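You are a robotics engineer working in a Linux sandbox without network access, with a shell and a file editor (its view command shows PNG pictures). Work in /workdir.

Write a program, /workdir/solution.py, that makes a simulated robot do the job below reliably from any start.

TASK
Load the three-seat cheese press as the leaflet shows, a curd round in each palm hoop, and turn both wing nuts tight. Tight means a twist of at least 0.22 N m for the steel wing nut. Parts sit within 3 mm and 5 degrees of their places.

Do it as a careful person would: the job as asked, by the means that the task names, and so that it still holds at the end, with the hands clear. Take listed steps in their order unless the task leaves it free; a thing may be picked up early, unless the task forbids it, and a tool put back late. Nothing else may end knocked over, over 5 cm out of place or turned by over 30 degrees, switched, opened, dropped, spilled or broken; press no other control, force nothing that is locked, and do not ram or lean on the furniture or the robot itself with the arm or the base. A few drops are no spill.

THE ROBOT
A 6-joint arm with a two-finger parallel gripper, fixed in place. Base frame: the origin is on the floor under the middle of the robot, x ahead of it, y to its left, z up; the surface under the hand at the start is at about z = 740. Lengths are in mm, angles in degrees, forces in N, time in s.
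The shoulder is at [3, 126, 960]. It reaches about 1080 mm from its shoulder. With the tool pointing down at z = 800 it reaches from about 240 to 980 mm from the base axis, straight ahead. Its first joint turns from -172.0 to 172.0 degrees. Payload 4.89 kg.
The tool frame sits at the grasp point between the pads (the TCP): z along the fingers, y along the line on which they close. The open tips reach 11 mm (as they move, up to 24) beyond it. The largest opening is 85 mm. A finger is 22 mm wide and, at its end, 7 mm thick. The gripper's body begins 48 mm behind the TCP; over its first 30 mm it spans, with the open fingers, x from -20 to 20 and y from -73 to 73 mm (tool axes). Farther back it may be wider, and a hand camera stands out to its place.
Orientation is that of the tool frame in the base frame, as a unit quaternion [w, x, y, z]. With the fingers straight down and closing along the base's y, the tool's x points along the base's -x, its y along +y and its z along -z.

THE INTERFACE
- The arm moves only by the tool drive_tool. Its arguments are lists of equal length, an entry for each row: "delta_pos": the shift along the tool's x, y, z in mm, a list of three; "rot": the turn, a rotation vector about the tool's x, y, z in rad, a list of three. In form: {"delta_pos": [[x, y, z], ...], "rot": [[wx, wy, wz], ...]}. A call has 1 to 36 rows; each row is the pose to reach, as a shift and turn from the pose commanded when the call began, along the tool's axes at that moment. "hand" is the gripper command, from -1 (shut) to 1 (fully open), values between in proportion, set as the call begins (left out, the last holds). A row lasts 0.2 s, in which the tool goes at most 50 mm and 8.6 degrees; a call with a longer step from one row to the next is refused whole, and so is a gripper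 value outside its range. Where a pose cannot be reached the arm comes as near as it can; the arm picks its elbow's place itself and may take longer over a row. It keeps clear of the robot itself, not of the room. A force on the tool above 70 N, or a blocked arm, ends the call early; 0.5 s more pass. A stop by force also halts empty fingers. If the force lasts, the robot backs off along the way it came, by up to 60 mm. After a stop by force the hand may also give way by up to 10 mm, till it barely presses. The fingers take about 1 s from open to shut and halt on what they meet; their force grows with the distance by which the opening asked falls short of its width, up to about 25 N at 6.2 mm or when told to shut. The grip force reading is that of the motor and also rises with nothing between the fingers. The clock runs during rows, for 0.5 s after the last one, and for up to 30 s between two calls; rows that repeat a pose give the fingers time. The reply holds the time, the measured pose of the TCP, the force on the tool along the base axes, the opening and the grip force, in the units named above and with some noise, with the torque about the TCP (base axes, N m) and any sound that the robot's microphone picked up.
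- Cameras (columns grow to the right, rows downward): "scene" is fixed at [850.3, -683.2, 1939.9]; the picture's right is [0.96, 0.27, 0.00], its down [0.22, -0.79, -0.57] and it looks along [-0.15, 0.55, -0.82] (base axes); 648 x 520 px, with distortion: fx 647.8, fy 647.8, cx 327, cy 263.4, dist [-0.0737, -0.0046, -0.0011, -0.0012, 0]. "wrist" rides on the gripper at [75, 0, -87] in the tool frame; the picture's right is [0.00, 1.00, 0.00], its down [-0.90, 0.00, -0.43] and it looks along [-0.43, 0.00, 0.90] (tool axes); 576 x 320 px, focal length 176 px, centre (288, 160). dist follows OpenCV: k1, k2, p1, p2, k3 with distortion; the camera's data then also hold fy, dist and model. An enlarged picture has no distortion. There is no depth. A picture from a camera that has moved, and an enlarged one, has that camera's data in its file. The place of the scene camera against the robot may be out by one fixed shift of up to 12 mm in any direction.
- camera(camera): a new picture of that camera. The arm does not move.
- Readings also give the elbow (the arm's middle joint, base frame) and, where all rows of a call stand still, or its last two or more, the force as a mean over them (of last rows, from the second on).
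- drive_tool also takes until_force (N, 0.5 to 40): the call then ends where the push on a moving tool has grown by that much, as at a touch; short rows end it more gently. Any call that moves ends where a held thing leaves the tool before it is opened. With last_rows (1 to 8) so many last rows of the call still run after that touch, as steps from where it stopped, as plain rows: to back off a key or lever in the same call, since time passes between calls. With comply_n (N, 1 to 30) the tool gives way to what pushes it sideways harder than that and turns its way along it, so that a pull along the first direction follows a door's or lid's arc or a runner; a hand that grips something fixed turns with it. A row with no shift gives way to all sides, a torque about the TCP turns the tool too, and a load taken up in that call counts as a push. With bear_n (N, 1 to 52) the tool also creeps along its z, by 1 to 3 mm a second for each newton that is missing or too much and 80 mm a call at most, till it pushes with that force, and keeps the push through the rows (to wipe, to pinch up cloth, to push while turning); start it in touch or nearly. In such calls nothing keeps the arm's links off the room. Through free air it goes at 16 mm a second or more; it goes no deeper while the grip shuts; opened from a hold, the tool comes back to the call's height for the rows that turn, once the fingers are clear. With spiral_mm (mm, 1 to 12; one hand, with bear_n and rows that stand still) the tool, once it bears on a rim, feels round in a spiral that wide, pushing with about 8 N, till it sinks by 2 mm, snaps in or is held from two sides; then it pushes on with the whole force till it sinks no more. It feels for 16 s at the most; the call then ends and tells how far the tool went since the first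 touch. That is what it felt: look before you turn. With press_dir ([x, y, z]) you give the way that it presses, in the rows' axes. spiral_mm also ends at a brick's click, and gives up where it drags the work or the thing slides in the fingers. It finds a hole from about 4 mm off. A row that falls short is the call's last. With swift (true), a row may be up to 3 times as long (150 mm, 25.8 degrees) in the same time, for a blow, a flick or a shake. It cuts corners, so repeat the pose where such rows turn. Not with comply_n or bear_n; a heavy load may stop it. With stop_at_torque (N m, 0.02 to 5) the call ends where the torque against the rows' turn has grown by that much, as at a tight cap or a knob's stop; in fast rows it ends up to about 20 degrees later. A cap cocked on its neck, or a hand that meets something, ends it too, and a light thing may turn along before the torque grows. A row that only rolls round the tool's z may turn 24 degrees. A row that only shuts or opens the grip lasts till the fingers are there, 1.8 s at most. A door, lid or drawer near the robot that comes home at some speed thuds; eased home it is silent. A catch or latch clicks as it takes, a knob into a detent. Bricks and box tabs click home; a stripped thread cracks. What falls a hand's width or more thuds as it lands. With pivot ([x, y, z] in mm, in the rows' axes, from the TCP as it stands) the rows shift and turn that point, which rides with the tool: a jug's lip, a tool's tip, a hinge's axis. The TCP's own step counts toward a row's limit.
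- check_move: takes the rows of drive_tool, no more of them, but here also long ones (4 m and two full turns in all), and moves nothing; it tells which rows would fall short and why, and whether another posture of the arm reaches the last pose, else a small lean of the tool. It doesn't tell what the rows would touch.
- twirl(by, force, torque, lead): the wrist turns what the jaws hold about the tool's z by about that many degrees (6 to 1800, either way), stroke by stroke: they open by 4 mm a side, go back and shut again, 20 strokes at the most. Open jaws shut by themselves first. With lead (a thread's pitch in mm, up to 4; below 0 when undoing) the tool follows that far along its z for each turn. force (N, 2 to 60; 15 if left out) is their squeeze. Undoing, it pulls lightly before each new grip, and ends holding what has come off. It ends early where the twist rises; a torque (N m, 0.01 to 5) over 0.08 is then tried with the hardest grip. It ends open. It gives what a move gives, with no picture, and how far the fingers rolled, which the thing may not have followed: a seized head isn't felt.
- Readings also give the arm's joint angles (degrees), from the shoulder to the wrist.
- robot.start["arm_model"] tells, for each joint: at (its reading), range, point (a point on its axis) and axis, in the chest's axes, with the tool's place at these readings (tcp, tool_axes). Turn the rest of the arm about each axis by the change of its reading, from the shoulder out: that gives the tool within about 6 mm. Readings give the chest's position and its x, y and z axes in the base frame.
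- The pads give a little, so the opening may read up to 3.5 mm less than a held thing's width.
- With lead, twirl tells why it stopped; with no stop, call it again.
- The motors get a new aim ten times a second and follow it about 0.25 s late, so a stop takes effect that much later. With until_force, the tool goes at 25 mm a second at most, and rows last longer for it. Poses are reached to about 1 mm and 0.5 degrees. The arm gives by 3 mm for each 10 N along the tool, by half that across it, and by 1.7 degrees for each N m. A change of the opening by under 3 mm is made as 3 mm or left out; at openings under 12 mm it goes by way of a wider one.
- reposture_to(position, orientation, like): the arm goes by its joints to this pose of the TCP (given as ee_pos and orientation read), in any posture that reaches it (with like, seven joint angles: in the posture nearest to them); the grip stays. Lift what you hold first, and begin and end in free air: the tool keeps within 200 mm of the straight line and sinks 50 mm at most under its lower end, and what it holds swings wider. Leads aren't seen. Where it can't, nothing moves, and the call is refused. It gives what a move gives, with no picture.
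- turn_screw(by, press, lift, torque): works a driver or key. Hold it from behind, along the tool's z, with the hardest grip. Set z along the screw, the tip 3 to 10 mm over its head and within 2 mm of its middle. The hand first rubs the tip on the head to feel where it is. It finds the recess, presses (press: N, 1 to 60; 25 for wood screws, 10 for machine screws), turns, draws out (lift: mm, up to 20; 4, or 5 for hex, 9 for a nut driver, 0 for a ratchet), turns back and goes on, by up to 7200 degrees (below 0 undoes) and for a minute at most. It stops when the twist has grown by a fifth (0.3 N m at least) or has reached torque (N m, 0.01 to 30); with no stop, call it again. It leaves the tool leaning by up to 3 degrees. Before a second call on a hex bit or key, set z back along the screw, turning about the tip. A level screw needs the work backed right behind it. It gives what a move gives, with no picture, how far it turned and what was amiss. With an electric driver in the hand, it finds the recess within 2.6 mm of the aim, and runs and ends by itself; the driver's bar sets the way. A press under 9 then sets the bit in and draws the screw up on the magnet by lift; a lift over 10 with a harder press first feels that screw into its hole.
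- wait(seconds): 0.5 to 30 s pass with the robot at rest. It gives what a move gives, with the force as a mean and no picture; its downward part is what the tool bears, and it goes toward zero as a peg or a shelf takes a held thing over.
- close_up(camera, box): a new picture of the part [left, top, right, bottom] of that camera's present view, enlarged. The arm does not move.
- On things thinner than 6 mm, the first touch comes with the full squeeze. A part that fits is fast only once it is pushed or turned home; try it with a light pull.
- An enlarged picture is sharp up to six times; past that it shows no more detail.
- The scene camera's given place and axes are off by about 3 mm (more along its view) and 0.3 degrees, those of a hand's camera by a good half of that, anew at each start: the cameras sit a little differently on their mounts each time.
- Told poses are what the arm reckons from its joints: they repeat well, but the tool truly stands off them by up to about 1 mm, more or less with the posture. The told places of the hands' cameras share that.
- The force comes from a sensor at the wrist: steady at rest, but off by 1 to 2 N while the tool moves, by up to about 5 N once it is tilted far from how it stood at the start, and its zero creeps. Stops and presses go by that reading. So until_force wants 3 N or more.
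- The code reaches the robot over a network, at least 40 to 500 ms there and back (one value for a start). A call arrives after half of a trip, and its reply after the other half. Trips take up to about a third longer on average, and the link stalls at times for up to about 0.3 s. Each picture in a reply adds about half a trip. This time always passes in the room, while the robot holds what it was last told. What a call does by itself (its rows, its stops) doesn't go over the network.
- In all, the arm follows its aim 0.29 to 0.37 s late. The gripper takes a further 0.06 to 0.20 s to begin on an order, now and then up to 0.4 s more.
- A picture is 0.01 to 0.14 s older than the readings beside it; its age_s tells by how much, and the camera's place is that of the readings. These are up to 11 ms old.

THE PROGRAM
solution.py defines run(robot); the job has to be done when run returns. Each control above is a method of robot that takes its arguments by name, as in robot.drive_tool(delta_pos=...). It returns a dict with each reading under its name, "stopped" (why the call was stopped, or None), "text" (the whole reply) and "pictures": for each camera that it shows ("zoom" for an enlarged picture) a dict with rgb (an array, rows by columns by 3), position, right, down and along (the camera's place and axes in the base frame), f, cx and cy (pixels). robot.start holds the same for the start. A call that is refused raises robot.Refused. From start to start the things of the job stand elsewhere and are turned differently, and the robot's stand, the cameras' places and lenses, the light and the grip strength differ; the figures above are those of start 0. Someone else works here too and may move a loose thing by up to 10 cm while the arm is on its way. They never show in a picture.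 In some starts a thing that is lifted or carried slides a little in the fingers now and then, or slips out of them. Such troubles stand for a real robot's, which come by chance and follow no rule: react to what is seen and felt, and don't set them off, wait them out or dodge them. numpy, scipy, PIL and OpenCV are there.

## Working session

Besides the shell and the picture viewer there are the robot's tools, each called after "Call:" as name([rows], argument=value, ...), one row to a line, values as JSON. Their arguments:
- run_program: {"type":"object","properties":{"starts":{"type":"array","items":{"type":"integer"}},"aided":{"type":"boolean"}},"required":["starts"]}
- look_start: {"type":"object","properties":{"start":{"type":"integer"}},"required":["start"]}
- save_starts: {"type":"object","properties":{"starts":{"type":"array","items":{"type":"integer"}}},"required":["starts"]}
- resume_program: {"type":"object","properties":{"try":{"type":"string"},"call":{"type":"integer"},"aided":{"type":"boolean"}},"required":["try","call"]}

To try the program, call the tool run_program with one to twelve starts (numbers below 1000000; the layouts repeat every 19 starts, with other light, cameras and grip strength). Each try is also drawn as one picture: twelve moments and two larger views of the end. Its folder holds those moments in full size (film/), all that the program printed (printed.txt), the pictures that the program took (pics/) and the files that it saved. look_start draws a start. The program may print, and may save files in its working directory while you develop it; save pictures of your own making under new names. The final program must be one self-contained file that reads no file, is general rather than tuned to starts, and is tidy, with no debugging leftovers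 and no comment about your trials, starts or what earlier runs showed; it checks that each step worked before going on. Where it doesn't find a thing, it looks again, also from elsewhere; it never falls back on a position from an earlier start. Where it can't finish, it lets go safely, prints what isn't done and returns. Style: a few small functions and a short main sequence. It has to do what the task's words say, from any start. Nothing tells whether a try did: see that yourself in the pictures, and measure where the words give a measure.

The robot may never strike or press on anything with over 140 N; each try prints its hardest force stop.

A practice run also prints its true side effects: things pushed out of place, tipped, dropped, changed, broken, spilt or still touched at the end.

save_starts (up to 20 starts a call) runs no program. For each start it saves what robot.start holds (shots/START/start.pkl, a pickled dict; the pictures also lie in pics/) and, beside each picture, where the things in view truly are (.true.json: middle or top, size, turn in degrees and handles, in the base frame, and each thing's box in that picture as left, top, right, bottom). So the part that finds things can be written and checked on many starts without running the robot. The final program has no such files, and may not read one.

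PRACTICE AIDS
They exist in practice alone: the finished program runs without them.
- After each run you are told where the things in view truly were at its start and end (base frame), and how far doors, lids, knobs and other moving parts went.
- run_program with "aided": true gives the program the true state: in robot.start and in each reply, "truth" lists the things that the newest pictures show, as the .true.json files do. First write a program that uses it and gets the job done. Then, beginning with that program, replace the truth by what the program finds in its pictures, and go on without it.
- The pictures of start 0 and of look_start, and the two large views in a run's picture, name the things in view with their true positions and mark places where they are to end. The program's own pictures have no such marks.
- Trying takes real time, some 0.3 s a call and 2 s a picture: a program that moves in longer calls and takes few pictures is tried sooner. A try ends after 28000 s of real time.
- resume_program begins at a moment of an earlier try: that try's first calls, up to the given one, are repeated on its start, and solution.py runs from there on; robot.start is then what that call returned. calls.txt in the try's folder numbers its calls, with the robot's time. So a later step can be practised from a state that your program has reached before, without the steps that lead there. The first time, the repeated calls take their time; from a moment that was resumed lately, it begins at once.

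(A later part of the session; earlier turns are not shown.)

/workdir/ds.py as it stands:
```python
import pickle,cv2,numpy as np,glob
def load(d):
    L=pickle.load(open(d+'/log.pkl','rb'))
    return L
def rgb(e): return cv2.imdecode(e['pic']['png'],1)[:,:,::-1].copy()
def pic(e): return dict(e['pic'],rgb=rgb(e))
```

```bash
cd /workdir; cat src/c_plan.py src/d_fit.py
```

```text
# ---------------------------------------------------------------- the parts

def ring(radius, z, x=0.0):
    angles = np.arange(40) * np.pi / 20
    return np.column_stack([x + radius * np.cos(angles), radius * np.sin(angles), np.full(40, z)])


def box(xs, ys, zs):
    return np.stack(np.meshgrid(xs, ys, zs), -1).reshape(-1, 3).astype(float)


def drum(radius, low, high, bevel):
    return np.vstack([ring(radius - bevel, low), ring(radius, low + bevel),
                      ring(radius, high - bevel), ring(radius - bevel, high)])


def plank(x, y, high, bevel):
    return np.vstack([box((bevel - x, x - bevel), (bevel - y, y - bevel), (0, high)),
                      box((-x, x), (-y, y), (bevel, high - bevel))])


WING = np.array([(x, y, z) for x, z in ((10.4, 1.4), (22, 13), (23, 20.7), (19, 25), (13, 23), (6.6, 13))
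                 for y in (-2.1, 2.1)])
PETAL = np.array([(2, 0, 21), (11.6, -3.2, 21), (23, 0, 21), (11.6, 3.2, 21)])
SOLIDS = {
    'bed': [plank(152, 55, 28, 1)],
    'beam': [plank(150, 16, 20, 0.4)],
    'board': [plank(105, 40, 10, 0.5)],
    'follower': [drum(25.5, 0, 14, 1), drum(12.5, 13, 36, 1)],
    'hoop': [drum(29.6, 0, 43.6, 1.5)],
    'curd': [drum(25, 0, 29.8, 3.6)],
    'collar': [drum(12.9, 0, 11.5, 1.1)],
    'nut': [np.vstack([ring(10, 0), ring(7.5, 13)]), WING, WING * (-1, 1, 1)],
}
MARKS = {
    'bed': [moved(shift(seat) @ spin('z', turn), PETAL) for seat in SEATS for turn in range(0, 360, 60)],
    'hoop': [ring(27.5, 43.2)],
    'beam': [ring(5.5, 19, stud) for stud in STUDS],
    'follower': [ring(12.2, 35.6)],
    'collar': [ring(5.9, 11.8), ring(12.6, 11)],
    'nut': [ring(4.1, 13), ring(7.5, 13)],
}

# count; half sizes and rounding of the footprint; height; colour against the table; tilts in which it can rest
Kind = namedtuple('Kind', 'count half round height tint tilts')
KINDS = {
    'bed': Kind(1, (152, 55), 0, 28, (0.40, -0.35), (0,)),
    'beam': Kind(1, (150, 16), 0, 20, (0.43, -0.19), (0,)),
    'board': Kind(1, (105, 40), 0, 10, (0.14, -0.13), (0,)),
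    'follower': Kind(3, (0, 0), 25.5, 36, (0.33, -0.37), (0, 20, 90, 120, 180)),
    'hoop': Kind(3, (0, 0), 29.5, 44, (0.23, -0.35), (0, 20, 90)),
    'curd': Kind(3, (0, 0), 25, 30, (0.16, -0.18), (0, 20, 90)),
    'collar': Kind(2, (0, 0), 13, 12, (0.32, -0.53), (0, 25, 90)),
    'nut': Kind(2, (13, 0), 10, 25, (0.13, -0.10), (103, 0)),
}


def rests(name, tilts, levels=(0,), yaws=None):
    """The poses in which a part can rest at these levels, with its middle over the origin."""
    poses = []
    for tilt in tilts:
        pose = spin('x', tilt) @ shift(z=-KINDS[name].height / 2)
        pose = raised(pose, TABLE - moved(pose, np.vstack(SOLIDS[name]))[:, 2].min())
        turns = range(0, 360, 45 if tilt < 45 else 15) if tilt % 180 else range(0, 180, 10) if KINDS[name].half[0] else (0,)
        poses += [raised(spin('z', yaw) @ pose, level) for level in levels for yaw in (turns if yaws is None else yaws)]
    return poses


@dataclass(eq=False)
class Part:
    """A thing and its pose: origin in the middle of its base, z along its axis."""
    name: str
    pose: np.ndarray
    loaded: bool = False

    @property
    def kind(self):
        return KINDS[self.name]

    @property
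    def lying(self):
        return tilt_of(self.pose) > 45

    @property
    def middle(self):
        return self.pose @ shift(z=self.kind.height / 2)

    @property
    def points(self):
        return moved(self.pose, np.vstack(SOLIDS[self.name]))

    def gap(self, points):
        """Distance of points from the upright prism that holds the part."""
        middle = self.middle
        local = moved(inverse(shift(*middle[:3, 3]) @ spin('z', heading(middle[:, 0]))), points)
        beside = np.hypot(*np.maximum(np.abs(local[:, :2]) - self.kind.half, 0).T) - self.kind.round
        gap = np.maximum(beside, points[:, 2] - self.points[:, 2].max())
        if self.name == 'bed':
            stud = np.hypot(np.abs(local[:, 0]) - STUDS[1], local[:, 1]) - 10
            gap = np.minimum(gap, np.maximum(stud, points[:, 2] - TABLE - STUD_TOP))
        return gap


def hand_points(opening):
    """Points on the outside of the fingers, and of the hand behind them, in the tool frame."""
    end, pad = tip(opening), opening / 2
    fingers = [(x, side * (pad + y), end - back) for x in (-11, 0, 11) for side in (-1, 1)
               for y, back in ((0, 0), (7, 0), (9, 18), (22, 37))]
    body = [(x, y, z) for x, z in ((-20, -48), (20, -48), (-25, -80), (25, -80)) for y in np.linspace(-1, 1, 9) * (63 + opening / 8)]
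    body += [(x, y, z) for x in (-67, -45, 60, 80, 97) for y in (-20, 0, 20) for z in (-82, -120)]
    body += [(r * np.cos(a), r * np.sin(a), z) for r, z in ((42, -95), (45, -160), (62, -215), (62, -290))
             for a in np.arange(12) * np.pi / 6]
    return np.array(fingers), np.array(body)

# ---------------------------------------------------------------- fitting shapes to pictures

def hand_solids(opening):
    end, pad = tip(opening), opening / 2
    finger = [box((-12, 12), (pad - 0.5, pad + 9), (end - 38, end + 0.5)),
              np.vstack([box((-8, 8), (pad + 6, pad + 12), (end - 12,)), box((-20, 20), (pad + 4, pad + 28), (end - 40,)),
                         box((-20, 20), (15, 76), (-50, -78))])]
    return finger + [solid * (1, -1, 1) for solid in finger] + [box((-37, 37), (-30, 30), (-52, -78))]


class View:
    """A picture of the wrist camera, with the means to hold shapes against it."""

    def __init__(self, picture, eye):
        self.eye, self.opening = eye, eye.arm.opening
        self.told = camera_pose(picture)
        self.tool = self.told @ inverse(eye.mount)
        self.f, self.centre = picture['f'], np.array([picture['cx'], picture['cy']]) - 0.5
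        light = np.log(picture['rgb'].astype(np.float32) + 10)
        self.image = np.dstack([light[..., 0] - light[..., 1], light[..., 2] - light[..., 1], light[..., 1]])
        self.open = np.zeros(light.shape[:2], np.float32)
        self.open[2:-2, 2:-2] = 1
        for solid in hand_solids(self.opening):
            self.hide(moved(self.tool, solid))
        self.cache = {}

    @property
    def camera(self):
        return self.told @ self.eye.error

    def project(self, points):
        camera = self.camera
        local = (points - camera[:3, 3]) @ camera[:3, :3]
        return self.centre + self.f * local[..., :2] / np.maximum(local[..., 2:], 10)

    def scale(self, pose):
        """Pixels to a millimetre at a pose."""
        return self.f / max((inverse(self.told) @ pose)[2, 3], 10)

    def hide(self, solid):
        cv2.fillConvexPoly(self.open, cv2.convexHull(self.project(solid).astype(np.int32)), 0)

    @staticmethod
    def sample(image, pixels):
        pixels = np.atleast_3d(pixels.astype(np.float32).T).T if pixels.ndim < 3 else pixels.astype(np.float32)
        return cv2.remap(image, pixels, None, cv2.INTER_LINEAR)

    def edges(self, blur):
        """Colour gradients as strength and doubled direction."""
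        blur = max(round(blur * 2) / 2, 0.8)
        if blur not in self.cache:
            smooth = cv2.GaussianBlur(self.image * np.float32([2, 2, 1]), (0, 0), blur)
            dy, dx = (slope * blur for slope in np.gradient(smooth, axis=(0, 1)))
            self.cache[blur] = np.dstack([(dx * dx + dy * dy).sum(2), (dx * dx - dy * dy).sum(2), (2 * dx * dy).sum(2)])
        return self.cache[blur]

    def grain(self, blur):
        """Edge directions, about 1 long on any clear edge, and where the picture is open."""
        key = 'grain', max(round(blur * 2) / 2, 0.8)
        if key not in self.cache:
            edges = self.edges(blur)
            near = cv2.GaussianBlur(edges[..., 0], (0, 0), 1.5 * key[1])
            weight = self.open / (0.5 * edges[..., 0] + near * 0.8 + FAINT ** 2)
            self.cache[key] = np.dstack([edges[..., 1] * weight, edges[..., 2] * weight, self.open])
        return self.cache[key]

    def tint(self, name):
        """How well each pixel has the colour of a part."""
        if name not in self.cache:
            self.cache[name] = likeness(cv2.blur(self.image, (3, 3)) - self.eye.ground, name) * self.open
        return self.cache[name]

    def outline(self, name, pose, count, marks=True):
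        """Points of a shape that should show as edges, in its own frame; their normals in the picture; how many are outer ones."""
        loops = []
        for solid in SOLIDS[name]:
            pixels = self.project(moved(pose, solid)).astype(np.float32)
            loops.append(solid[cv2.convexHull(pixels, returnPoints=False)[:, 0]])
        solids = len(loops)
        sight = self.told[:3, 3] - pose[:3, 3]
        if marks and sight @ pose[:3, 2] > 0.5 * np.linalg.norm(sight):
            loops += MARKS.get(name, [])
        loops = [np.vstack([loop, loop[:1]]) for loop in loops]
        drawn = [self.project(moved(pose, loop)) for loop in loops]
        sides = [np.diff(line, axis=0) for line in drawn]
        runs = [np.r_[0, np.cumsum(np.hypot(*side.T) + 1e-9)] for side in sides]
        pitch = sum(run[-1] for run in runs) / count
        points, normals = [], []
        for k, (loop, side, run) in enumerate(zip(loops, sides, runs)):
            at = np.arange(pitch * (k * 0.618 % 1), run[-1] - 1e-6, pitch)
            i = np.searchsorted(run, at, 'right') - 1
            length = (run[i + 1] - run[i])[:, None]
            share = (at - run[i])[:, None] / length
            pixels, keep = drawn[k][i] + share * side[i], np.ones(len(at), bool)
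            for other in range(solids) if k < solids else ():
                if other != k:
                    offset = pixels[:, None] - drawn[other][:-1]
                    keep &= (sides[other][:, 0] * offset[..., 1] < sides[other][:, 1] * offset[..., 0]).any(1)
            points.append((loop[i] + share * (loop[i + 1] - loop[i]))[keep])
            normals.append((side[i][:, ::-1] * (1, -1) / length)[keep])
        return np.vstack(points), np.vstack(normals), sum(map(len, points[:solids]))

    def trace(self, name, pose, reach, marks=True):
        """Model points, their normals, and the pixels of the best edges within reach."""
        points, normals, _ = self.outline(name, pose, 320 if name in ('bed', 'beam') else 140, marks)
        pixels = self.project(moved(pose, points))
        shown = self.sample(self.open, pixels)[0] > 0.99
        points, normals, pixels = points[shown], normals[shown], pixels[shown]
        if len(points) < 8:
            return points[:0], normals[:0], pixels[:0]
        span = max(reach * self.scale(pose), 2.5)
        steps = np.linspace(-span, span, 2 * int(span * 2) + 1)
        edges = self.sample(self.edges(span / 8), pixels[:, None] + steps[:, None] * normals[:, None])
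        across = edges[..., 1] * (normals[:, :1] ** 2 - normals[:, 1:] ** 2) + edges[..., 2] * 2 * normals.prod(1)[:, None]
        strength = np.sqrt(np.maximum(across, 0))
        peak = (strength >= np.roll(strength, 1, 1)) & (strength >= np.roll(strength, -1, 1)) & (across > 0.6 * edges[..., 0])
        peak[:, [0, -1]] = False
        merit = peak * strength * np.exp(-(steps / span) ** 2)
        best = merit.argmax(1)
        rows = np.arange(len(best))
        around = strength[rows[:, None], np.clip(best[:, None] + (-1, 0, 1), 0, len(steps) - 1)]
        vertex = 0.5 * (around[:, 0] - around[:, 2]) / np.minimum(around @ (1, -2, 1), -1e-9)
        found = merit[rows, best] > FAINT / 2
        hits = pixels + (steps[best] + np.clip(vertex, -0.5, 0.5) * (steps[1] - steps[0]))[:, None] * normals
        return points[found], normals[found], hits[found]

    def misses(self, pose, traced):
        points, normals, hits = traced
        return ((self.project(moved(pose, points)) - hits) * normals).sum(1) / self.scale(pose)


FAINT = 0.015


def likeness(colours, name):
    tint = np.float32(KINDS[name].tint)
    depth = np.clip(colours[..., :2] @ tint / (tint @ tint), 0.95, 1.3)
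    return np.exp(-np.square(colours[..., :2] - depth[..., None] * tint).sum(-1) / (0.06 + 0.16 * np.hypot(*tint)) ** 2)


def camera_pose(picture):
    pose = shift(*picture['position'])
    pose[:3, :3] = Rotation.from_matrix(np.column_stack([picture[axis] for axis in ('right', 'down', 'along')])).as_matrix()
    return pose


def nudge(values):
    """The small pose made of three shifts and three turns."""
    pose = shift(*values[:3])
    pose[:3, :3] = Rotation.from_rotvec(values[3:], degrees=True).as_matrix()
    return pose


def match(views, name, poses, reach, step=2.0):
    """Slides each pose over the table, scoring its outline's edges and the colour within. Returns scores and poses."""
    grid = np.arange(-(reach // step), reach // step + 1) * step
    slides = box(grid, grid, (0,))
    results = []
    for pose in poses:
        edges = colour = shown = 0.0
        for view in views:
            points, normals, outer = view.outline(name, pose, 72, name != 'bed')
            pixels, scale = view.project(moved(pose, points) + slides[:, None]), view.scale(pose)
            grain = view.sample(view.grain(0.5 * step * scale), pixels)
            edges += (grain[..., 0] @ (normals[:, 0] ** 2 - normals[:, 1] ** 2) + grain[..., 1] @ (2 * normals.prod(1))) / len(points)
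            colour += view.sample(view.tint(name), (pixels - 2.5 * scale * normals)[:, :outer:2]).mean(1)
            shown += grain[..., 2].mean(1)
        shown = np.maximum(shown + 0.1, 0.7)
        scores = edges / shown * np.minimum(0.25 + 1.25 * colour / shown, 1)
        results.append((scores.max(), shift(*slides[scores.argmax()]) @ pose))
    return results


def solve(misses, play, start, scale):
    """Robust Gauss-Newton; play is how far each value is expected to stray from 0."""
    values, free = np.array(start, float), np.flatnonzero(play)
    for _ in range(3):
        miss = misses(values)
        slopes = np.column_stack([(misses(values + 0.01 * np.eye(len(play))[k]) - miss) / 0.01 for k in free])
        weight = 1 / (scale ** 2 + miss ** 2) / 4
        prior = 1 / np.square(play)[free]
        values[free] -= np.linalg.solve((slopes.T * weight) @ slopes + np.diag(prior),
                                        (slopes.T * weight) @ miss + prior * values[free])
    return values


def fit(views, name, pose, play, reaches=(3, 2, 1.2), axes=np.eye(4), marks=True):
    """Pulls a pose onto the edges. Play is along and about the axes."""
    frame = axes.copy()
    frame[:3, 3] = moved(pose, (0, 0, KINDS[name].height / 2))
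    local, values = inverse(frame) @ pose, np.zeros(6)

    def misses(trial):
        return np.concatenate([view.misses(frame @ nudge(trial) @ local, traced) for view, traced in zip(views, traces)])

    for reach in reaches:
        traces = [view.trace(name, frame @ nudge(values) @ local, reach, marks) for view in views]
        values = solve(misses, np.array(play, float), values, reach / 4)
    return frame @ nudge(values) @ local


def calibrate(eye, views, pose):
    """Finds how the wrist camera really sits, from pictures of the bed from all sides. Returns the bed's pose."""
    values = np.zeros(12)

    def misses(trial):
        eye.error = nudge(trial[6:])
        return np.concatenate([view.misses(pose @ nudge(trial[:6]), traced) for view, traced in zip(views, traces)])

    for reach in (7, 5, 3, 2, 1.5, 1.2):
        traces = [view.trace('bed', pose @ nudge(values[:6]), reach, reach <= 2) for view in views]
        values = solve(misses, np.array([20, 20, 0, 0, 0, 5, 4, 4, 4, 0.5, 0.5, 0.5]), values, reach / 4)
        eye.error = nudge(values[6:])
    return pose @ nudge(values[:6])
```

```bash
cd /workdir; cat src/e_chart.py src/f_sight.py src/t_log.py
```

```text
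def odds(part, others):
    """A weight for a pose: less for an unusual tilt, and for one that floats or sinks into something."""
    tilt, points = tilt_of(part.pose), part.points
    gap = min((other.gap(points).min() for other in others if apart(other.pose, part.pose) < 350), default=99)
    borne = points[:, 2].min() < TABLE + 3 or gap < 3
    leaning = min(abs(tilt - rest) for rest in (0, 90, 103, 120, 180)) > 0.01
    weight = (0.85 if gap < 5 else 0.7) if leaning else 1.0 if round(tilt) in (0, part.kind.tilts[0]) else 0.9
    return weight * (1.0 if borne and gap > -5 else 0.6)


def ranked(name, results, others=None):
    """Scores and poses, best first; with the other parts given, weighted by their odds."""
    if others is not None:
        results = [(score * odds(Part(name, pose), others), pose) for score, pose in results]
    return sorted(results, key=lambda result: -result[0])


def recognise(views, name, poses, reach, others=()):
    """The best of the poses after sliding and fitting, as score and pose."""
    fitted = []
    for _, pose in ranked(name, match(views, name, poses, reach), others)[:4]:
        turn = 10 if KINDS[name].half[0] or 1 < tilt_of(pose) < 179 else 0
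        fitted.append(fit(views, name, pose, (5, 5, 0, 0, 0, turn)))
        if len(fitted) < 4 and name not in ('bed', 'board'):
            fitted.append(fit(views, name, pose, (5, 5, 5, 8, 8, turn), (4, 3, 2, 1.2)))
    return ranked(name, match(views, name, fitted, 0, 1.2), others)[0]


class Chart:
    """The table from above, pieced together from the nearest views."""
    CELL = 3.0

    def __init__(self, views):
        self.views, self.eye = views, views[0].eye
        spots = np.array([view.told[:2, 3] for view in views])
        self.low = spots.min(0) - 620
        self.cells = self.grid(*(np.arange(low, high, self.CELL) for low, high in zip(self.low, spots.max(0) + 620)))
        image = weights = 0.0
        for view, spot in zip(views, spots):
            pixels = view.project(self.cells)
            weight = (view.sample(view.open, pixels) > 0.99) * np.exp(-np.square((self.cells[..., :2] - spot) / 100).sum(2))
            image, weights = image + view.sample(view.image, pixels) * weight[..., None], weights + weight
        self.seen = weights > 0
        image = np.float32(image / np.maximum(weights, 1e-300)[..., None])
        if self.eye.ground is None:
            blue = (image[..., 1] - image[..., 0])[self.seen]
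            self.eye.ground = np.median(image[self.seen][blue > 0.5 * np.percentile(blue, 90)], 0)
        self.colours = cv2.GaussianBlur(image, (0, 0), 0.7) - self.eye.ground
        self.warm = self.colours[..., 0] - self.colours[..., 1]

    @staticmethod
    def grid(xs, ys):
        return np.stack(np.meshgrid(xs, ys, [TABLE + 12], indexing='ij'), -1)[:, :, 0]

    def cover(self, outlines, margin):
        """The cells within a margin of convex outlines."""
        mask = np.ones(self.seen.shape, np.uint8)
        mask[0, 0] = 0
        for outline in outlines:
            corners = np.int32((outline[:, :2] - self.low) / self.CELL + 0.5)
            cv2.fillConvexPoly(mask, cv2.convexHull(corners[:, ::-1].copy()), 0)
        return cv2.distanceTransform(mask, cv2.DIST_L2, 5) * self.CELL <= margin

    def clearance(self, parts):
        """Each cell's distance from whatever else stands on the table or behind it."""
        rims = cv2.morphologyEx(self.colours[..., 2], cv2.MORPH_TOPHAT, disc(3))
        other = ((self.warm > 0.17) | (rims > 0.15) | ~self.seen) & ~self.cover([part.points for part in parts], 12)
        labels, _ = ndimage.label(other, np.ones((3, 3)))
        long = [k for k, (rows, columns) in enumerate(ndimage.find_objects(labels), 1)
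                if np.hypot(rows.stop - rows.start, columns.stop - columns.start) * self.CELL > 110]
        table, hub = self.eye.table[:, 0], self.eye.arm.hub[:2]
        behind = cv2.erode(np.uint8(self.cover([np.vstack([table, hub + 9 * (table - hub)])], 0)), disc(10)) > 0
        return cv2.distanceTransform(np.uint8(~(np.isin(labels, long) & behind)), cv2.DIST_L2, 5) * self.CELL

    def peaks(self, name, parts):
        """Likely places of a part beside the known ones, each with its yaw."""
        kind = KINDS[name]
        heat = likeness(self.colours, name)
        if name == 'nut':
            light = np.uint8(np.clip(self.colours[..., 2] * 60 + 128, 0, 255))
            heat = np.minimum(cv2.absdiff(light, cv2.medianBlur(light, 15)), 24) * np.clip(self.warm, 0.02, 0.2)
        free = self.seen & ~self.cover([part.points for part in parts], 0 if kind.half[1] else 5)
        free &= self.cover([self.eye.table[:, 0]], 0)
        if not kind.half[1]:
            free &= cv2.dilate(cv2.erode(np.uint8((self.warm > 0.15) & free), disc(15)), disc(18)) == 0
        span = np.arange(-(size := (kind.half[0] + kind.round + 20) // self.CELL), size + 1) * self.CELL
        responses = []
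        for yaw in range(0, 180, 4) if kind.half[1] else (0,):
            local = np.abs(moved(spin('z', -yaw), self.grid(span, span)))[..., :2]
            out = (local - kind.half).max(2) if kind.half[1] else np.linalg.norm(local, axis=2) - kind.round - kind.half[0] / 2
            inner, outer = out < 0, (out > 5) & (out < 15)
            responses.append(cv2.filter2D(np.float32(heat * free), -1, np.float32(inner / inner.sum() - 0.7 * outer / outer.sum())))
        best, yaws = np.max(responses, 0), 4 * np.argmax(responses, 0)
        tops = np.argwhere((best == ndimage.maximum_filter(best, 25 if kind.half[1] else 9)) & (best > 0.02) & free)
        tops = tops[np.argsort(-best[tuple(tops.T)])[:16 if name == 'nut' else kind.count + 5]]
        return [(self.cells[i, j], yaws[i, j]) for i, j in tops if self.facing(self.cells[i, j])]

    def facing(self, spot):
        """The nearest views that show a spot."""
        views = [view for view in self.views if view.sample(view.open, view.project(spot[None])).min() > 0.9]
        return sorted(views, key=lambda view: np.linalg.norm(view.told[:3, 3] - spot))[:3]


def disc(radius):
    return cv2.getStructuringElement(cv2.MORPH_ELLIPSE, (2 * radius + 1, 2 * radius + 1))

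# ---------------------------------------------------------------- looking

def table_points(picture, joints=()):
    """Points of the blue table top that a picture shows, leaving out the robot's blue joint caps."""
    camera, centre = camera_pose(picture), (picture['cx'], picture['cy'])
    light = np.log(cv2.blur(picture['rgb'].astype(np.float32), (5, 5)) + 10)
    blue = light[..., 2] - light[..., 0]
    mask = np.uint8(blue > max(0.4 * np.percentile(blue, 90), 0.1))
    for joint in joints:
        joint = moved(inverse(camera), joint)
        scale = picture['f'] / max(joint[2], 200)
        cv2.circle(mask, np.int32(centre + scale * joint[:2]), int(200 * scale), 0, -1)
    labels, _ = ndimage.label(cv2.morphologyEx(mask, cv2.MORPH_OPEN, np.ones((7, 7))))
    pixels = np.argwhere(labels == np.bincount(labels[labels > 0], minlength=2)[1:].argmax() + 1)[:, ::-1]
    rays = np.column_stack([(pixels - centre) / picture['f'], np.ones(len(pixels))]) @ camera[:3, :3].T
    return np.float32(camera[:2, 3] + rays[:, :2] * (TABLE - camera[2, 3]) / np.minimum(rays[:, 2:], -0.2))


class Eye:
    """The wrist camera, and the places from which it overlooks the table."""

    def __init__(self, arm):
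        start = arm.robot.start
        self.arm, self.lens = arm, start['pictures']['wrist']
        self.mount, self.error, self.ground = inverse(arm.pose) @ camera_pose(self.lens), np.eye(4), None
        joints = np.add(start['chest position'], start['arm_model']['point'])
        self.table = cv2.convexHull(np.vstack([table_points(start['pictures']['scene'], joints), table_points(self.lens)]))

    def inside(self, pose):
        """How far a pose is inside the table's outline."""
        return cv2.pointPolygonTest(self.table, pose[:2, 3].tolist(), True)

    def picture(self, window):
        reply = self.arm.robot.close_up(camera='wrist', box=[int(round(edge)) for edge in window])
        keep(self, reply)  #dbg
        return reply['pictures']['zoom']

    def zoom(self, points, margin):
        """A view of the points with a margin round them."""
        local = moved(inverse(self.arm.pose @ self.mount @ self.error), points)
        scale = self.lens['f'] / np.maximum(local[:, 2:], 20)
        pixels, size = local[:, :2] * scale + (self.lens['cx'], self.lens['cy']), np.array(self.lens['rgb'].shape[1::-1])
        low = np.clip((pixels - margin * scale).min(0), 0, size * 5 / 6)
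        high = np.clip((pixels + margin * scale).max(0), low + size / 12, size)
        return View(self.picture([*low, *high]), self)

    def stations(self):
        """High poses well inside the table's outline, and so clear of the walls, by their bearing."""
        for swing in range(-140, 141, 2):
            spots = [shift(*self.arm.hub[:2], TABLE + 410) @ spin('z', swing) @ shift(out) for out in (570, 510, 630, 450, 690)]
            for spot in [spot for spot in spots if self.inside(spot) > 115][:1]:
                yield swing, spot @ attitude(-90, -8) @ shift(-40)

    def sweep(self, spacing=20):
        """Views of the whole table; each may show more of it, and so open up further stations."""
        views, now = {}, heading(self.arm.pose[:2, 3] - self.arm.hub[:2])
        while True:
            gaps = [(min((abs(swing - done) for done in views), default=spacing), swing, pose) for swing, pose in self.stations()]
            options = [(abs(gap - spacing) / 4 + abs(swing - now) / 10, swing, pose) for gap, swing, pose in gaps if gap > spacing / 2]
            if not options:
                break
            _, now, pose = min(options)
            self.arm.follow(self.arm.route(pose, pose[2, 3], 700), pose, opening=85)
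            TAG[0] = 'survey'  #dbg
            picture = self.picture([140, 0, 500, 185])
            self.table = cv2.convexHull(np.vstack([self.table[:, 0], table_points(picture)]))
            views[now] = View(picture, self)
        if not views:
            raise Trouble('the table is not to be seen')
        return list(views.values())


class Sight:
    """Finds the parts and keeps track of them."""

    def __init__(self, arm):
        self.arm, self.eye, self.parts = arm, Eye(arm), []

    def named(self, name):
        return [part for part in self.parts if part.name == name]

    def beside(self, part):
        return [other for other in self.parts if other is not part]

    def survey(self):
        """Finds all the parts and the tall things round them; with parts missing, looks again from other places."""
        for spacing in (20, 13):
            self.chart, self.parts = Chart(self.eye.sweep(spacing)), []
            for name, kind in KINDS.items():
                self.find(self.chart, name, kind.count, kind.tilts[:1], self.named('board') if name == 'curd' else [])
            if len(self.parts) == sum(kind.count for kind in KINDS.values()):
                break
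        self.clearance = self.chart.clearance(self.parts)

    def find(self, chart, name, count, tilts, supports):
        """Adds up to so many further parts of a kind, on the table or on the supports; returns them."""
        tries = [(spot, rests(name, tilts, yaws=yaw + np.arange(-3, 4, 1.5) if KINDS[name].half[1] else None), 14)
                 for spot, yaw in chart.peaks(name, self.parts)]
        for support in supports:
            tiles = box(*(np.arange(-200, 201, 50),) * 2, (0,)) + support.middle[:3, 3]
            poses = rests(name, tilts, (support.points[:, 2].max() - TABLE,)) + rests(name, (20,))
            tries += [(spot, poses, 25) for spot in tiles[support.gap(tiles) < 35] if chart.facing(spot)]
        coarse = []
        for spot, poses, reach in tries:
            results = match(chart.facing(spot), name, [shift(*spot[:2]) @ pose for pose in poses], reach)
            coarse += [(score, pose, spot) for score, pose in ranked(name, results, self.parts)[:1]]
        fine = [recognise(chart.facing(spot), name, [pose], 2, self.parts)
                for _, pose, spot in sorted(coarse, key=lambda result: -result[0])[:count + 4]]
        found = []
        for score, pose in ranked(name, fine):
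            part = Part(name, pose)
            twins = [other for other in self.named(name) if np.linalg.norm((other.middle - part.middle)[:3, 3]) < 20]
            if score > 0.33 and len(found) < count and not twins:
                say('  found', name, round(score, 2), np.round(pose[:3, 3], 1), round(tilt_of(pose)))  #dbg
                found.append(part)
                self.parts.append(part)
        return found

    def look(self, part, reach, margin=10):
        """Refines a loose part's pose from where the hand is; tells whether it is there."""
        TAG[0] = 'far ' + part.name  #dbg
        view, middle, others = self.eye.zoom(part.points, reach + margin), part.middle, self.beside(part)
        levels = [0] + [other.points[:, 2].max() - TABLE for other in others
                        if other.kind.half[1] and other.gap(at_height(middle, TABLE)[None, :3, 3]) < reach]
        yaws = heading(middle[:, 0]) + np.arange(-6, 7, 2) if part.kind.half[1] else None
        poses = [shift(*middle[:2, 3]) @ pose for pose in rests(part.name, part.kind.tilts, levels, yaws)]
        score, pose = recognise([view], part.name, poses + [part.pose], reach, others)
        say('  look', part.name, round(score, 2), np.round(pose[:3, 3], 1), 'tilt', round(tilt_of(pose)), 'moved', round(apart(pose, part.pose), 1), truth_error(Part(part.name, pose)))  #dbg
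        if score > 0.4:
            part.pose = pose
        return score > 0.4

    def look_at_bed(self, reach=4):
        """Refines the bed's pose, and moves what is loaded along with it; tells whether it is there."""
        bed, = self.named('bed')
        TAG[0] = 'over bed'  #dbg
        view = self.eye.zoom(bed.points, reach + 10)
        loaded = [part for part in self.parts if part.loaded]
        for part in loaded + ([Part(self.arm.held[0].name, self.arm.pose @ self.arm.held[1])] if self.arm.held else []):
            view.hide(part.points)
        pose = fit([view], 'bed', bed.pose, (3, 3, 0, 0, 0, 1))
        score, pose = match([view], 'bed', [pose], 0)[0]
        if score < 0.45:
            score, pose = recognise([view], 'bed', [bed.pose @ spin('z', turn) for turn in np.arange(-reach, reach + 1, 8) / 4], reach)
        say('  bed', round(score, 2), np.round((inverse(bed.pose) @ pose)[:2, 3], 1), round(heading((inverse(bed.pose) @ pose)[:, 0]), 2), truth_error(Part('bed', pose)))  #dbg
        if score < 0.4:
            return False
        change = pose @ inverse(bed.pose)
        for part in loaded + [bed]:
            part.pose = change @ part.pose
        return True

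    def look_in_hand(self):
        """Corrects the held part's place in the fingers, where they leave enough of it in view."""
        part, hold = self.arm.held
        if part.kind.half[0]:
            return
        TAG[0] = 'held ' + part.name  #dbg
        view = self.eye.zoom(Part(part.name, self.arm.pose @ hold).points, 10)
        poses = [fit([view], part.name, self.arm.pose @ shift(z=slid) @ hold, (2, 0.5, 3, 0.5, 1.5, 0), axes=self.arm.pose) for slid in (0, 5)]
        score, pose = max(match([view], part.name, poses, 0, 1.2), key=lambda result: result[0])
        slid = (inverse(self.arm.pose) @ Part(part.name, pose).middle - Part(part.name, hold).middle)[:3, 3]
        say('  held', part.name, round(score, 2), np.round(slid, 1), round(tilt_of(pose), 1), truth_error(Part(part.name, pose)))  #dbg
        if score < 0.3:
            raise Mishap(f'the {part.name} is not in the fingers as it was')
        self.arm.held = part, shift(slid[0], 0, slid[2]) @ hold

    def seated(self, name, pose):
        """The pose of a part that is seen to sit at its place, or None."""
        TAG[0] = 'done ' + name  #dbg
        view = self.eye.zoom(Part(name, pose).points, 12)
        if name == 'curd':
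            share = view.sample(view.tint(name), view.project(moved(pose, np.vstack([ring(6, 30), ring(14, 30)])))).mean()
            say('  seated curd', round(share, 2), truth_error(Part(name, pose)))  #dbg
            return pose if share > 0.5 else None
        score, seen = match([view], name, [fit([view], name, pose, (2, 2, 0, 0, 0, 10 if name == 'nut' else 0))], 0, 1.2)[0]
        free = fit([view], name, seen, (2, 2, 3, 3, 3, 3))
        say('  seated', name, round(score, 2), np.round((seen - pose)[:2, 3], 1), 'free', np.round((free - pose)[:3, 3], 1), round(tilt_of(free), 1), truth_error(Part(name, seen)))  #dbg
        return seen if score > 0.4 and apart(seen, pose) < 3 and tilt_of(free) < 6 else None

    def tall_gap(self, points):
        """Distance of points from the walls and the tall things."""
        cells = np.clip((points[:, :2] - self.chart.low) / Chart.CELL, 0, np.array(self.clearance.shape) - 1)
        return self.clearance[tuple(np.int32(cells).T)]

import pickle, builtins
TRACE=open('trace.txt','w')
def say(*a):
    builtins.print(*a,file=TRACE,flush=True)
LOG = []
TAG=['survey']
def trace(tag, arm, goal, options):
    r=arm.reply
    extra={k:v for k,v in r.items() if k not in ('stopped','text','time_s','ee_pos','orientation','wrist_force','wrist_torque','grip_width','grip_force','joint angles','elbow','chest position','chest axes','truth','pictures','mean force','arm_model') and not k.startswith(('joints allow','stopped in'))}
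    e=(arm.pose-goal)[:3,3]
    say(f"    t={r['time_s']} p={r['ee_pos']} e={np.round(e,1).tolist()} F={r['wrist_force']} T={r['wrist_torque']} w={r['grip_width']} gf={r['grip_force']} q6={r['joint angles'][6]} {options or ''} {(r['stopped'] or '')[:70]} {str(extra or '')[:150]}")
def keep(eye, reply):
    pic=reply['pictures']['zoom']
    p={k:v for k,v in pic.items() if k!='rgb'}; p['png']=cv2.imencode('.png',pic['rgb'][:,:,::-1])[1]
    LOG.append(dict(tag=TAG[0],pic=p,pose=eye.arm.pose.copy(),opening=eye.arm.opening,truth=reply.get('truth'),time=eye.arm.reply['time_s'],table=eye.table,error=eye.error))
    say('    pic',len(LOG)-1,TAG[0])
def dump():
    pickle.dump(LOG,open('log.pkl','wb'))
def truth_error(part):
    T=[t for t in (LOG[-1]['truth'] or []) if part.name in t['name']] if LOG else []
    if not T: return ''
    m=part.middle[:3,3].copy()
    if part.name=='bed': m[2]=805
    t=min(T,key=lambda t:np.linalg.norm(t['centre']-m))
    return f"ERR {np.round(m-t['centre'],1)} ttilt {t['tilt']}"
```

```bash
cd /workdir; cat old/e_job.py; cat solution.py | tail -80; cat dev.py
```

```text
# ---------------------------------------------------------------- the job

class Job:
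    def __init__(self, robot):
        self.arm = Arm(robot)
        self.sight = Sight(self.arm)

    def room(self, pose, opening, ignore=None):
        """The least distance between the hand at a pose and anything else, or far below 0 out of reach."""
        if not (self.arm.reaches(pose) and self.arm.reaches(at_height(pose, CRUISE))):
            return -999.0
        fingers, body = (moved(pose, points) for points in hand_points(opening))
        points = np.vstack([fingers, body])
        gaps = [part.gap(points).min() for part in self.sight.parts
                if part is not ignore and apart(part.pose, pose) < 450]
        return min(gaps + [self.sight.tall_gap(points).min()])

    def grasp_pose(self, part, yaw, lean):
        kind = part.kind
        spot = moved(part.pose, (0, 0, 19.5)) if part.lying else part.pose[:3, 3]
        base = TABLE if part.lying else part.pose[2, 3]
        edge = 11 * np.clip(lean / 45, -1, 1)
        lift = max(kind.tips, kind.floor + (11 - abs(edge)) * abs(np.sin(np.radians(lean))))
        return shift(*spot[:2], base + lift) @ attitude(yaw, lean) @ shift(-edge, 0, -tip(kind.width))

    def yaws(self, part):
        if part.lying:
            return heading(part.pose[:, 2]) + np.array([0, 180])
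        if part.name in ('beam', 'nut'):
            return heading(part.pose[:, 0]) + np.array([0, 180])
        return np.arange(0, 360, 15)

    def choose_grasp(self, part):
        outward = heading(part.pose[:2, 3] - self.arm.hub[:2])
        options = []
        for yaw in self.yaws(part):
            for lean in (0, 10, -10, 20, -20, 30, -30, 40, -45):
                room = self.room(self.grasp_pose(part, yaw, lean), part.kind.opening, part)
                score = min(room, 12) - (5 + abs(lean) / 20 if lean else 0) + np.cos(np.radians(yaw - outward))
                if part.lying and lean == -45 and abs(yaw - heading(part.pose[:, 2])) < 1:
                    score += 12
                options.append((score, room, yaw, lean))
        score, room, yaw, lean = max(options)
        print('  grasp', part.name, np.round(part.pose[:3, 3]), 'room', round(room), 'yaw', round(yaw), 'lean', lean, 'tilt', getattr(part,'tilt',None))
        if room < -50:
            raise Trouble(f'the {part.name} is out of reach')
        return yaw, lean

    def take(self, part):
        """Looks, closes in, looks again and grips. Returns the part's pose in the tool frame, or None."""
        arm, kind = self.arm, part.kind
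        yaw, lean = self.choose_grasp(part)
        arm.travel(at_height(self.grasp_pose(part, yaw, lean), CRUISE), opening=kind.opening)
        for tag, margin in (('far', 35), ('near', 15)):
            was = part.pose
            if not self.sight.look(part, tag, margin):
                arm.go(at_height(arm.pose, CRUISE))
                if not self.sight.search(part):
                    raise Trouble(f'a {part.name} is lost')
                return None
            if apart(was, part.pose) > 12:
                return None
            if len(self.yaws(part)) == 2:
                yaw = max(self.yaws(part), key=lambda y: np.cos(np.radians(y - yaw)))
            pose = self.grasp_pose(part, yaw, lean)
            if tag == 'far':
                arm.go(raised(pose, kind.height - kind.tips + 12))
        arm.go(at_height(pose, arm.pose[2, 3]))
        if arm.lower(pose, [pose[2, 3]], force=4) and arm.pose[2, 3] > pose[2, 3] + 2:
            arm.go(raised(arm.pose, 60))
            return None
        if part.name == 'curd':
            arm.grip(54)
            arm.grip(48.7 - 45 / self.strength)
        else:
            arm.grip(0)
            self.strength = arm.reply['grip_force']
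        hold = inverse(arm.pose) @ part.pose
        hold[1, 3] = 0
        if abs(arm.opening - kind.width) > 4:
            print('  BAD WIDTH')
            arm.grip(kind.opening)
            arm.go(raised(arm.pose, 60))
            return None
        return hold

    def free_spot(self, part, hold, rest):
        """Tool pose that puts the part down in the open, where it can be taken from straight above."""
        options = []
        for swing in np.arange(-40, 41, 8) + heading(part.pose[:2, 3] - self.arm.hub[:2]):
            for out in range(380, 700, 40):
                spot = shift(*self.arm.hub[:2], TABLE) @ spin('z', swing) @ shift(out)
                ground = spot[None, :3, 3]
                clear = min(other.gap(ground)[0] for other in self.sight.parts if other is not part)
                inside = min(apart(spot, other.pose) for other in self.sight.parts if other is not part)
                options.append((min(clear, 90) - apart(spot, part.pose) / 30 - max(inside-130,0), swing, spot))
        options.sort(key=lambda option: -option[0])
        poses = []
        for score, swing, spot in options[:10]:
            for turn in range(-90, 91, 30):
                pose = spot @ rest @ inverse(hold)
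                pose = spot @ spin('z', turn + swing - heading(pose[:, 1]) + 90) @ inverse(spot) @ pose
                poses.append((score + 5 * min(self.room(pose, part.kind.opening, part), 20) - abs(turn) / 20, pose))
        return max(poses, key=lambda option: option[0])[1]

    def set_aside(self, part, hold):
        arm = self.arm
        rest = at_height(part.pose, part.pose[2, 3] - TABLE if part.lying else 0)
        rest[:2, 3] = 0
        lean = np.degrees(np.arcsin(arm.pose[:3, 2] @ np.cross(UP, -arm.pose[:3, 1])))
        if part.lying and arm.pose[:2, 2] @ part.pose[:2, 2] < -0.6:
            rest = spin('x', 13) @ shift(z=0)
            rest = raised(rest, 2.3)
        pose = self.free_spot(part, hold, rest)
        print('  aside', np.round((pose @ hold)[:3, 3]), 'tilt', round(tilt_of(pose @ hold)))
        opening = part.kind.opening
        arm.travel(raised(pose, 25))
        self.sight.in_hand(part, hold)
        arm.lower(raised(pose, -6), [pose[2, 3]])
        part.pose = arm.pose @ hold
        if not part.lying:
            part.pose = shift(*part.pose[:2, 3], TABLE) @ spin('z', heading(part.pose[:, 0]))
        arm.grip(opening)

    def fetch(self, part):
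        for _ in range(8):
            hold = self.take(part)
            if hold is None:
                continue
            if hold[2, 2] < -0.995 and not getattr(part, 'tilt', 0) > 5:
                return hold
            self.set_aside(part, hold)
        raise Trouble(f'a {part.name} could not be picked up')

    def load(self, name, along, rim, floor, release=None):
        arm, sight = self.arm, self.sight
        for _ in range(4):
            loose = [part for part in sight.parts if part.name == name and not part.loaded]
            part = min(loose, key=lambda part: apart(part.pose, arm.pose))
            print(name, along)
            if name != 'nut' and part.tilt > 45:
                print('  SKIP'); part.loaded = True; return
            hold = self.fetch(part)
            square = spin('z', heading(inverse(hold)[:, 0])) if name not in ('beam', 'nut') else np.eye(4)
            def goal(turn):
                return sight.bed.pose @ shift(along, 0, floor) @ spin('z', turn) @ inverse(square) @ inverse(hold)
            def merit(turn):
                pose = raised(goal(turn), (release or floor) - floor)
                if name == 'nut':
                    return -abs(arm.posture(pose)[5] - 150)
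                return min(self.room(pose, part.kind.width + 12, part), 10) - abs(arm.posture(pose)[5] - arm.posture(arm.pose)[5]) / 100
            turn = max(range(0, 360, 10) if name == 'nut' else (0, 180), key=merit)
            arm.travel(at_height(goal(turn), CRUISE))
            if not sight.look(sight.bed, 'over', 15):
                sight.search(sight.bed)
            new = sight.in_hand(part, hold)
            if new is None or arm.opening < part.kind.width - 4:
                print('  LOST', name); arm.note(arm.robot.wait(seconds=1))
                sight.search(part)
                continue
            hold = new
            pose = goal(turn)
            arm.settle(raised(pose, rim - floor + 5))
            sight.in_hand(part, hold)
            touched = arm.lower(raised(pose, (release or floor - 3) - floor), [pose[2, 3], pose[2, 3] + rim - floor], force=4)
            high = arm.pose[2, 3] - pose[2, 3] + floor - (release or floor)
            print('  placed', name, 'touched', touched, 'high', round(high, 1))
            if high > 2.5:
                print('  STUCK')
                arm.drive([arm.pose] * 3, bear_n=6, spiral_mm=4)
                print(arm.reply['text'][-400:])
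            part.pose, part.loaded = sight.bed.pose @ shift(along, 0, floor), True
            if name == 'nut':
                self.run_down(part, hold)
            arm.grip(min(part.kind.width + 16, 85))
            arm.go(at_height(arm.pose, CRUISE))
            sight.look(part, 'done', 15)
            print('  now', np.round((inverse(sight.bed.pose) @ part.pose)[:3, 3], 1), part.tilt)
            return part
        raise Trouble(f'a {name} is not in place')

    def run_down(self, nut, hold):
        arm = self.arm
        for stroke in range(12):
            axis = shift(*nut.pose[:2, 3], 0)
            sweep = arm.posture(arm.pose)[5] + 170
            rows = [axis @ spin('z', -a) @ inverse(axis) @ arm.pose for a in np.linspace(0, sweep, int(sweep / 8) + 2)[1:]]
            rows = [arm.pose @ spin('z', a) for a in np.linspace(0, sweep, int(sweep / 15) + 2)[1:]]
            stopped = arm.drive(rows, bear_n=3, stop_at_torque=0.15)
            self.sight.look(nut, 'turn', 15)
            print('  stroke', stroke, np.round(nut.pose[:3, 3]), 'bed', np.round(self.sight.bed.pose[:3, 3]))
            if stopped:
                arm.note(arm.robot.wait(seconds=0.5)); trace('wait', arm, arm.pose, {})
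                for k in range(3):
                    arm.drive([arm.pose @ spin('z', a) for a in np.arange(1, 31) * 1.5], stop_at_torque=0.1)
                    arm.note(arm.robot.wait(seconds=0.5)); trace('wait', arm, arm.pose, {})
                    if abs(arm.reply['wrist_torque'][2]) > 0.33:
                        break
                return
            arm.grip(58)
            arm.drive([shift(*(nut.pose - arm.pose)[:2, 3]) @ arm.pose @ spin('z', -a) for a in np.linspace(0, 340, 17)[1:]])
            arm.grip(0)


def run(robot):
    np.set_printoptions(suppress=True)
    job = Job(robot)
    try:
        job.sight.survey()
        for seat in SEATS:
            job.load('hoop', seat, 28, 21)
        for seat in SEATS:
            job.load('curd', seat, 65, 21, release=49)
        for seat in SEATS:
            job.load('follower', seat, 65, 51)
        job.load('beam', 0, STUD_TOP, 87)
        for stud in STUDS:
            job.load('collar', stud, STUD_TOP, 107)
        for stud in STUDS:
            job.load('nut', stud, STUD_TOP, 125.6)
    except Trouble as trouble:
        builtins.print('Not done:', trouble)
    finally:
        dump()
    def __init__(self, arm):
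        start = arm.robot.start
        self.arm, self.lens, self.error = arm, start['pictures']['wrist'], np.eye(4)
        self.mount = inverse(arm.pose) @ camera_pose(self.lens)
        joints = np.add(start['chest position'], start['arm_model']['point'])
        self.table = cv2.convexHull(np.vstack([table_points(start['pictures']['scene'], joints), table_points(self.lens)]))

    def inside(self, pose):
        """How far a pose is inside the table's outline."""
        return cv2.pointPolygonTest(self.table, pose[:2, 3].tolist(), True)

    def picture(self, box):
        reply = self.arm.robot.close_up(camera='wrist', box=[int(round(edge)) for edge in box])
        keep(self, reply)
        return reply['pictures']['zoom']

    def zoom(self, points, margin):
        """A view of the points with a margin round them."""
        local = moved(inverse(self.arm.pose @ self.mount @ self.error), points)
        scale = self.lens['f'] / np.maximum(local[:, 2:], 20)
        pixels, size = local[:, :2] * scale + (self.lens['cx'], self.lens['cy']), np.array(self.lens['rgb'].shape[1::-1])
        low = np.clip((pixels - margin * scale).min(0), 0, size * 5 / 6)
        high = np.clip((pixels + margin * scale).max(0), low + size / 12, size)
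        return View(self.picture([*low, *high]), self)

    def stations(self):
        """High poses well inside the table's outline, and so clear of the walls, by their bearing."""
        for swing in range(-140, 141, 2):
            spots = [shift(*self.arm.hub[:2], TABLE + 410) @ spin('z', swing) @ shift(out) for out in (570, 510, 630, 450, 690)]
            for spot in [spot for spot in spots if self.inside(spot) > 115][:1]:
                yield swing, spot @ attitude(-90, -8) @ shift(-40)

    def overlook(self, pose):
        self.arm.travel(pose, opening=85)
        picture = self.picture([121, 0, 455, 185])
        self.table = cv2.convexHull(np.vstack([self.table[:, 0], table_points(picture)]))
        return View(picture, self)

    def sweep(self):
        """Views of the whole table; each may show more of it, and so open up further stations."""
        views, now = {}, heading(self.arm.pose[:2, 3] - self.arm.hub[:2])
        while True:
            gaps = [(min((abs(swing - done) for done in views), default=20), swing, pose) for swing, pose in self.stations()]
            options = [(abs(gap - 20) / 4 + abs(swing - now) / 10, swing, pose) for gap, swing, pose in gaps if gap > 9]
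            if not options:
                return list(views.values())
            _, now, pose = min(options)
            views[now] = self.overlook(pose)

import pickle, builtins
TRACE=open('trace.txt','w')
def say(*a):
    builtins.print(*a,file=TRACE,flush=True)
LOG = []
TAG=['survey']
def trace(tag, arm, goal, options):
    r=arm.reply
    extra={k:v for k,v in r.items() if k not in ('stopped','text','time_s','ee_pos','orientation','wrist_force','wrist_torque','grip_width','grip_force','joint angles','elbow','chest position','chest axes','truth','pictures','mean force','arm_model') and not k.startswith(('joints allow','stopped in'))}
    e=(arm.pose-goal)[:3,3]
    say(f"    t={r['time_s']} p={r['ee_pos']} e={np.round(e,1).tolist()} F={r['wrist_force']} T={r['wrist_torque']} w={r['grip_width']} gf={r['grip_force']} q6={r['joint angles'][6]} {options or ''} {(r['stopped'] or '')[:70]} {str(extra or '')[:150]}")
def keep(eye, reply):
    pic=reply['pictures']['zoom']
    p={k:v for k,v in pic.items() if k!='rgb'}; p['png']=cv2.imencode('.png',pic['rgb'][:,:,::-1])[1]
    LOG.append(dict(tag=TAG[0],pic=p,pose=eye.arm.pose.copy(),opening=eye.arm.opening,truth=reply.get('truth'),time=eye.arm.reply['time_s'],table=eye.table,error=eye.error))
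    say('    pic',len(LOG)-1,TAG[0])
def dump():
    pickle.dump(LOG,open('log.pkl','wb'))
def run(robot):
    arm=Arm(robot); eye=Eye(arm)
    try:
        eye.sweep()
        t=[t for e in LOG for t in e['truth'] if 'bed' in t['name']][0]
        bed=shift(*t['centre'][:2],TABLE)@spin('z',t['yaw'])
        TAG[0]='calib'
        a=heading(bed[:2,3]-arm.hub[:2])
        for turn in (-135,-45,45,135):
            pose=shift(*bed[:2,3],CRUISE)@attitude(a-14+turn)@shift(-20)
            arm.travel(pose) if turn==-135 else arm.go(pose)
            eye.zoom(moved(bed,SOLIDS['bed'][0]),15)
    finally: dump()
import numpy as np, cv2, pickle, glob, time, builtins
from ds import load, rgb, pic
from mont import mont
np.set_printoptions(precision=2,suppress=True,linewidth=200)
import sys
def build(files):
    g={'__name__':'sol'}
    import types; m=types.ModuleType('sol'); sys.modules['sol']=m
    exec(compile(''.join(open('src/'+f).read() for f in files),'sol','exec'),m.__dict__); return m
S=build(['a_geom.py','b_arm.py','c_plan.py','d_fit.py','e_chart.py'])
MOUNT = S.shift(75, 0, -87) @ np.array([[0, -.9026, -.4305, 0], [1, 0, 0, 0], [0, -.4305, .9026, 0], [0, 0, 0, 1]])
class O: pass
def eye():
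    e=O(); e.arm=O(); e.mount=MOUNT; e.error=np.eye(4); return e
def view(e,ey):
    ey.arm.opening=e['opening']; v=S.View(pic(e),ey); v.rgb=rgb(e); v.entry=e; return v
def tparts(e):
    out=[]
    for t in e['truth'] or []:
        name=[k for k in S.KINDS if k in t['name']]
        if not name: continue
        name=name[0]; h={'bed':130}.get(name,S.KINDS[name].height); tilt=t['tilt']
        pose=S.shift(*t['centre'])@S.spin('z',t['yaw'])@S.spin('x',tilt if name=='nut' and tilt>45 else 0)@S.shift(z=-h/2)
        if tilt<3 and abs(pose[2,3]-740)<1: pose[2,3]=740
        p=S.Part(name,pose); p.tilt=tilt; out.append(p)
    return out
def draw(v,items,reach=1.2,up=2,marks=True):
    im=cv2.resize(v.rgb[:,:,::-1],None,fx=up,fy=up,interpolation=cv2.INTER_CUBIC)
    m=cv2.resize(v.open,None,fx=up,fy=up,interpolation=cv2.INTER_NEAREST); im[...,0]=np.where(m<.5,np.minimum(im[...,0].astype(int)+60,255),im[...,0])
    for name,pose in items:
        P,N,_=v.outline(name,pose,200,marks)
        for q in (v.project(S.moved(pose,P))+.5)*up-.5: cv2.circle(im,(int(round(q[0]*4)),int(round(q[1]*4))),4,(0,0,255),-1,cv2.LINE_AA,2)
    return im
def calibrated(L):
    ey=eye(); V=[view(e,ey) for e in L if e['tag']=='calib']
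    bed=[p for p in tparts(V[0].entry) if p.name=='bed'][0]
    return ey,V,bed,S.calibrate(ey,V,bed.pose)
def vals(T): 
    from scipy.spatial.transform import Rotation
    return np.r_[T[:3,3],Rotation.from_matrix(T[:3,:3]).as_rotvec(degrees=True)]
RUNS=['runs/011_start7']+[f'runs/013_start{n}' for n in range(6)]
SURV=[f'runs/016_start{n}' for n in (6,8,9,10,12,13,17,18,19,24,43,51)]
def alltruth(L,tags=('survey','calib')):
    out=[]
    for e in L:
        if e['tag'] in tags:
            for p in tparts(e):
                if not any(q.name==p.name and S.apart(q.middle,p.middle)<12 for q in out): out.append(p)
    return out
def ready(r):
    L=load(r); ey,V,bed,pose=calibrated(L); ey.ground=None; ey.arm.hub=np.array([60,0,960.]); ey.table=L[-1].get('table')
    chart=S.Chart([view(e,ey) for e in L if e['tag']=='survey'])
    return L,ey,chart,pose
```

View /workdir/start0/pics/000_scene.png

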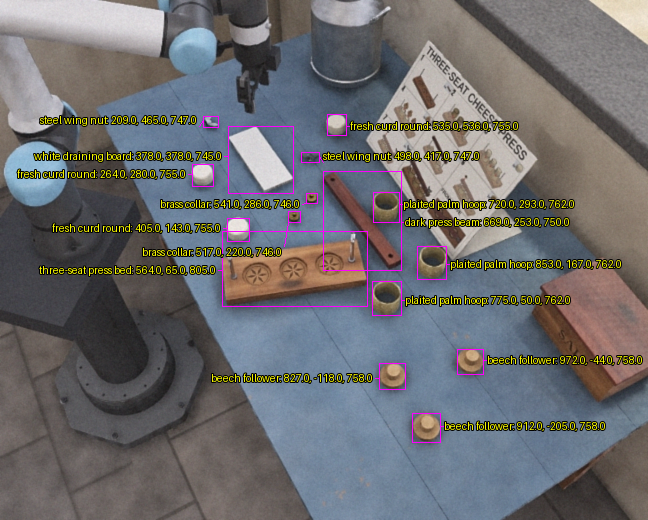

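```bash
cd /workdir; ls runs/011_start7 runs/013_start0 | head -30; grep -n -A40 "stroke" runs/011_start7/printed.txt | head -80 | cut -c1-220; cat old/b_arm.py | sed -n 60,120p
```

```text
runs/011_start7:
calls.txt
film
film.png
log.pkl
pics
printed.txt
solution.py

runs/013_start0:
calls.txt
film
film.png
log.pkl
pics
printed.txt
solution.py
trace.txt
    def go(self, pose, step=45.0, turn=8.0, **options):
        return self.drive(self.line(self.pose, pose, step, turn), **options)

    def settle(self, pose):
        """Goes to a pose in free air and takes out what the first move left over."""
        for _ in range(3):
            self.go(pose)
            if np.linalg.norm((self.pose - pose)[:3, 3]) < 0.6 and np.linalg.norm(turn_between(self.pose, pose)) < 0.008:
                break

    def travel(self, pose, height=CRUISE, opening=None):
        """Rises, draws in, swings round, reaches out and sinks, so as to pass the tall things at the back."""
        start, end = self.posture(self.pose), self.posture(pose)
        stations = [start, start.copy(), end.copy(), end]
        stations[1][2] = stations[2][2] = max(height, end[2])
        if apart(self.pose, pose) > 150 or np.abs(end - start)[3:].max() > 30:
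            inner = [station.copy() for station in stations[1:3]]
            for station in inner:
                station[1] = np.clip(station[1], 330, 560)
            stations[2:2] = inner
        poses = [self.pose]
        for a, b in zip(stations, stations[1:]):
            fine = [self.pose_of(a + (b - a) * f) for f in np.linspace(0, 1, 41)]
            length = sum(max(np.linalg.norm((q - p)[:3, 3]) / 46, np.linalg.norm(turn_between(p, q)) / 0.14)
                         for p, q in zip(fine, fine[1:]))
            for f in np.linspace(0, 1, int(np.ceil(length - 0.02)) + 1)[1:]:
                poses += self.line(poses[-1], self.pose_of(a + (b - a) * f), 49, 8.5)
        options = {} if opening is None else {'hand': opening / 42.5 - 1}
        return self.drive(poses[1:] + [pose], **options)

    def grip(self, opening):
        self.drive([self.pose] * 2, hand=opening / 42.5 - 1)

    def lower(self, pose, slow_at, force=3.0):
        """Sinks to a pose, creeping near the given heights; tells whether something was touched."""
        heights = [self.pose[2, 3]]
        while heights[-1] > pose[2, 3]:
            near = min(abs(heights[-1] - 1 - z) for z in slow_at)
            heights.append(max(heights[-1] - np.clip(near / 2, 1.2, 5.0), pose[2, 3]))
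        return bool(self.drive([at_height(pose, z) for z in heights[1:] or heights], until_force=force))
```

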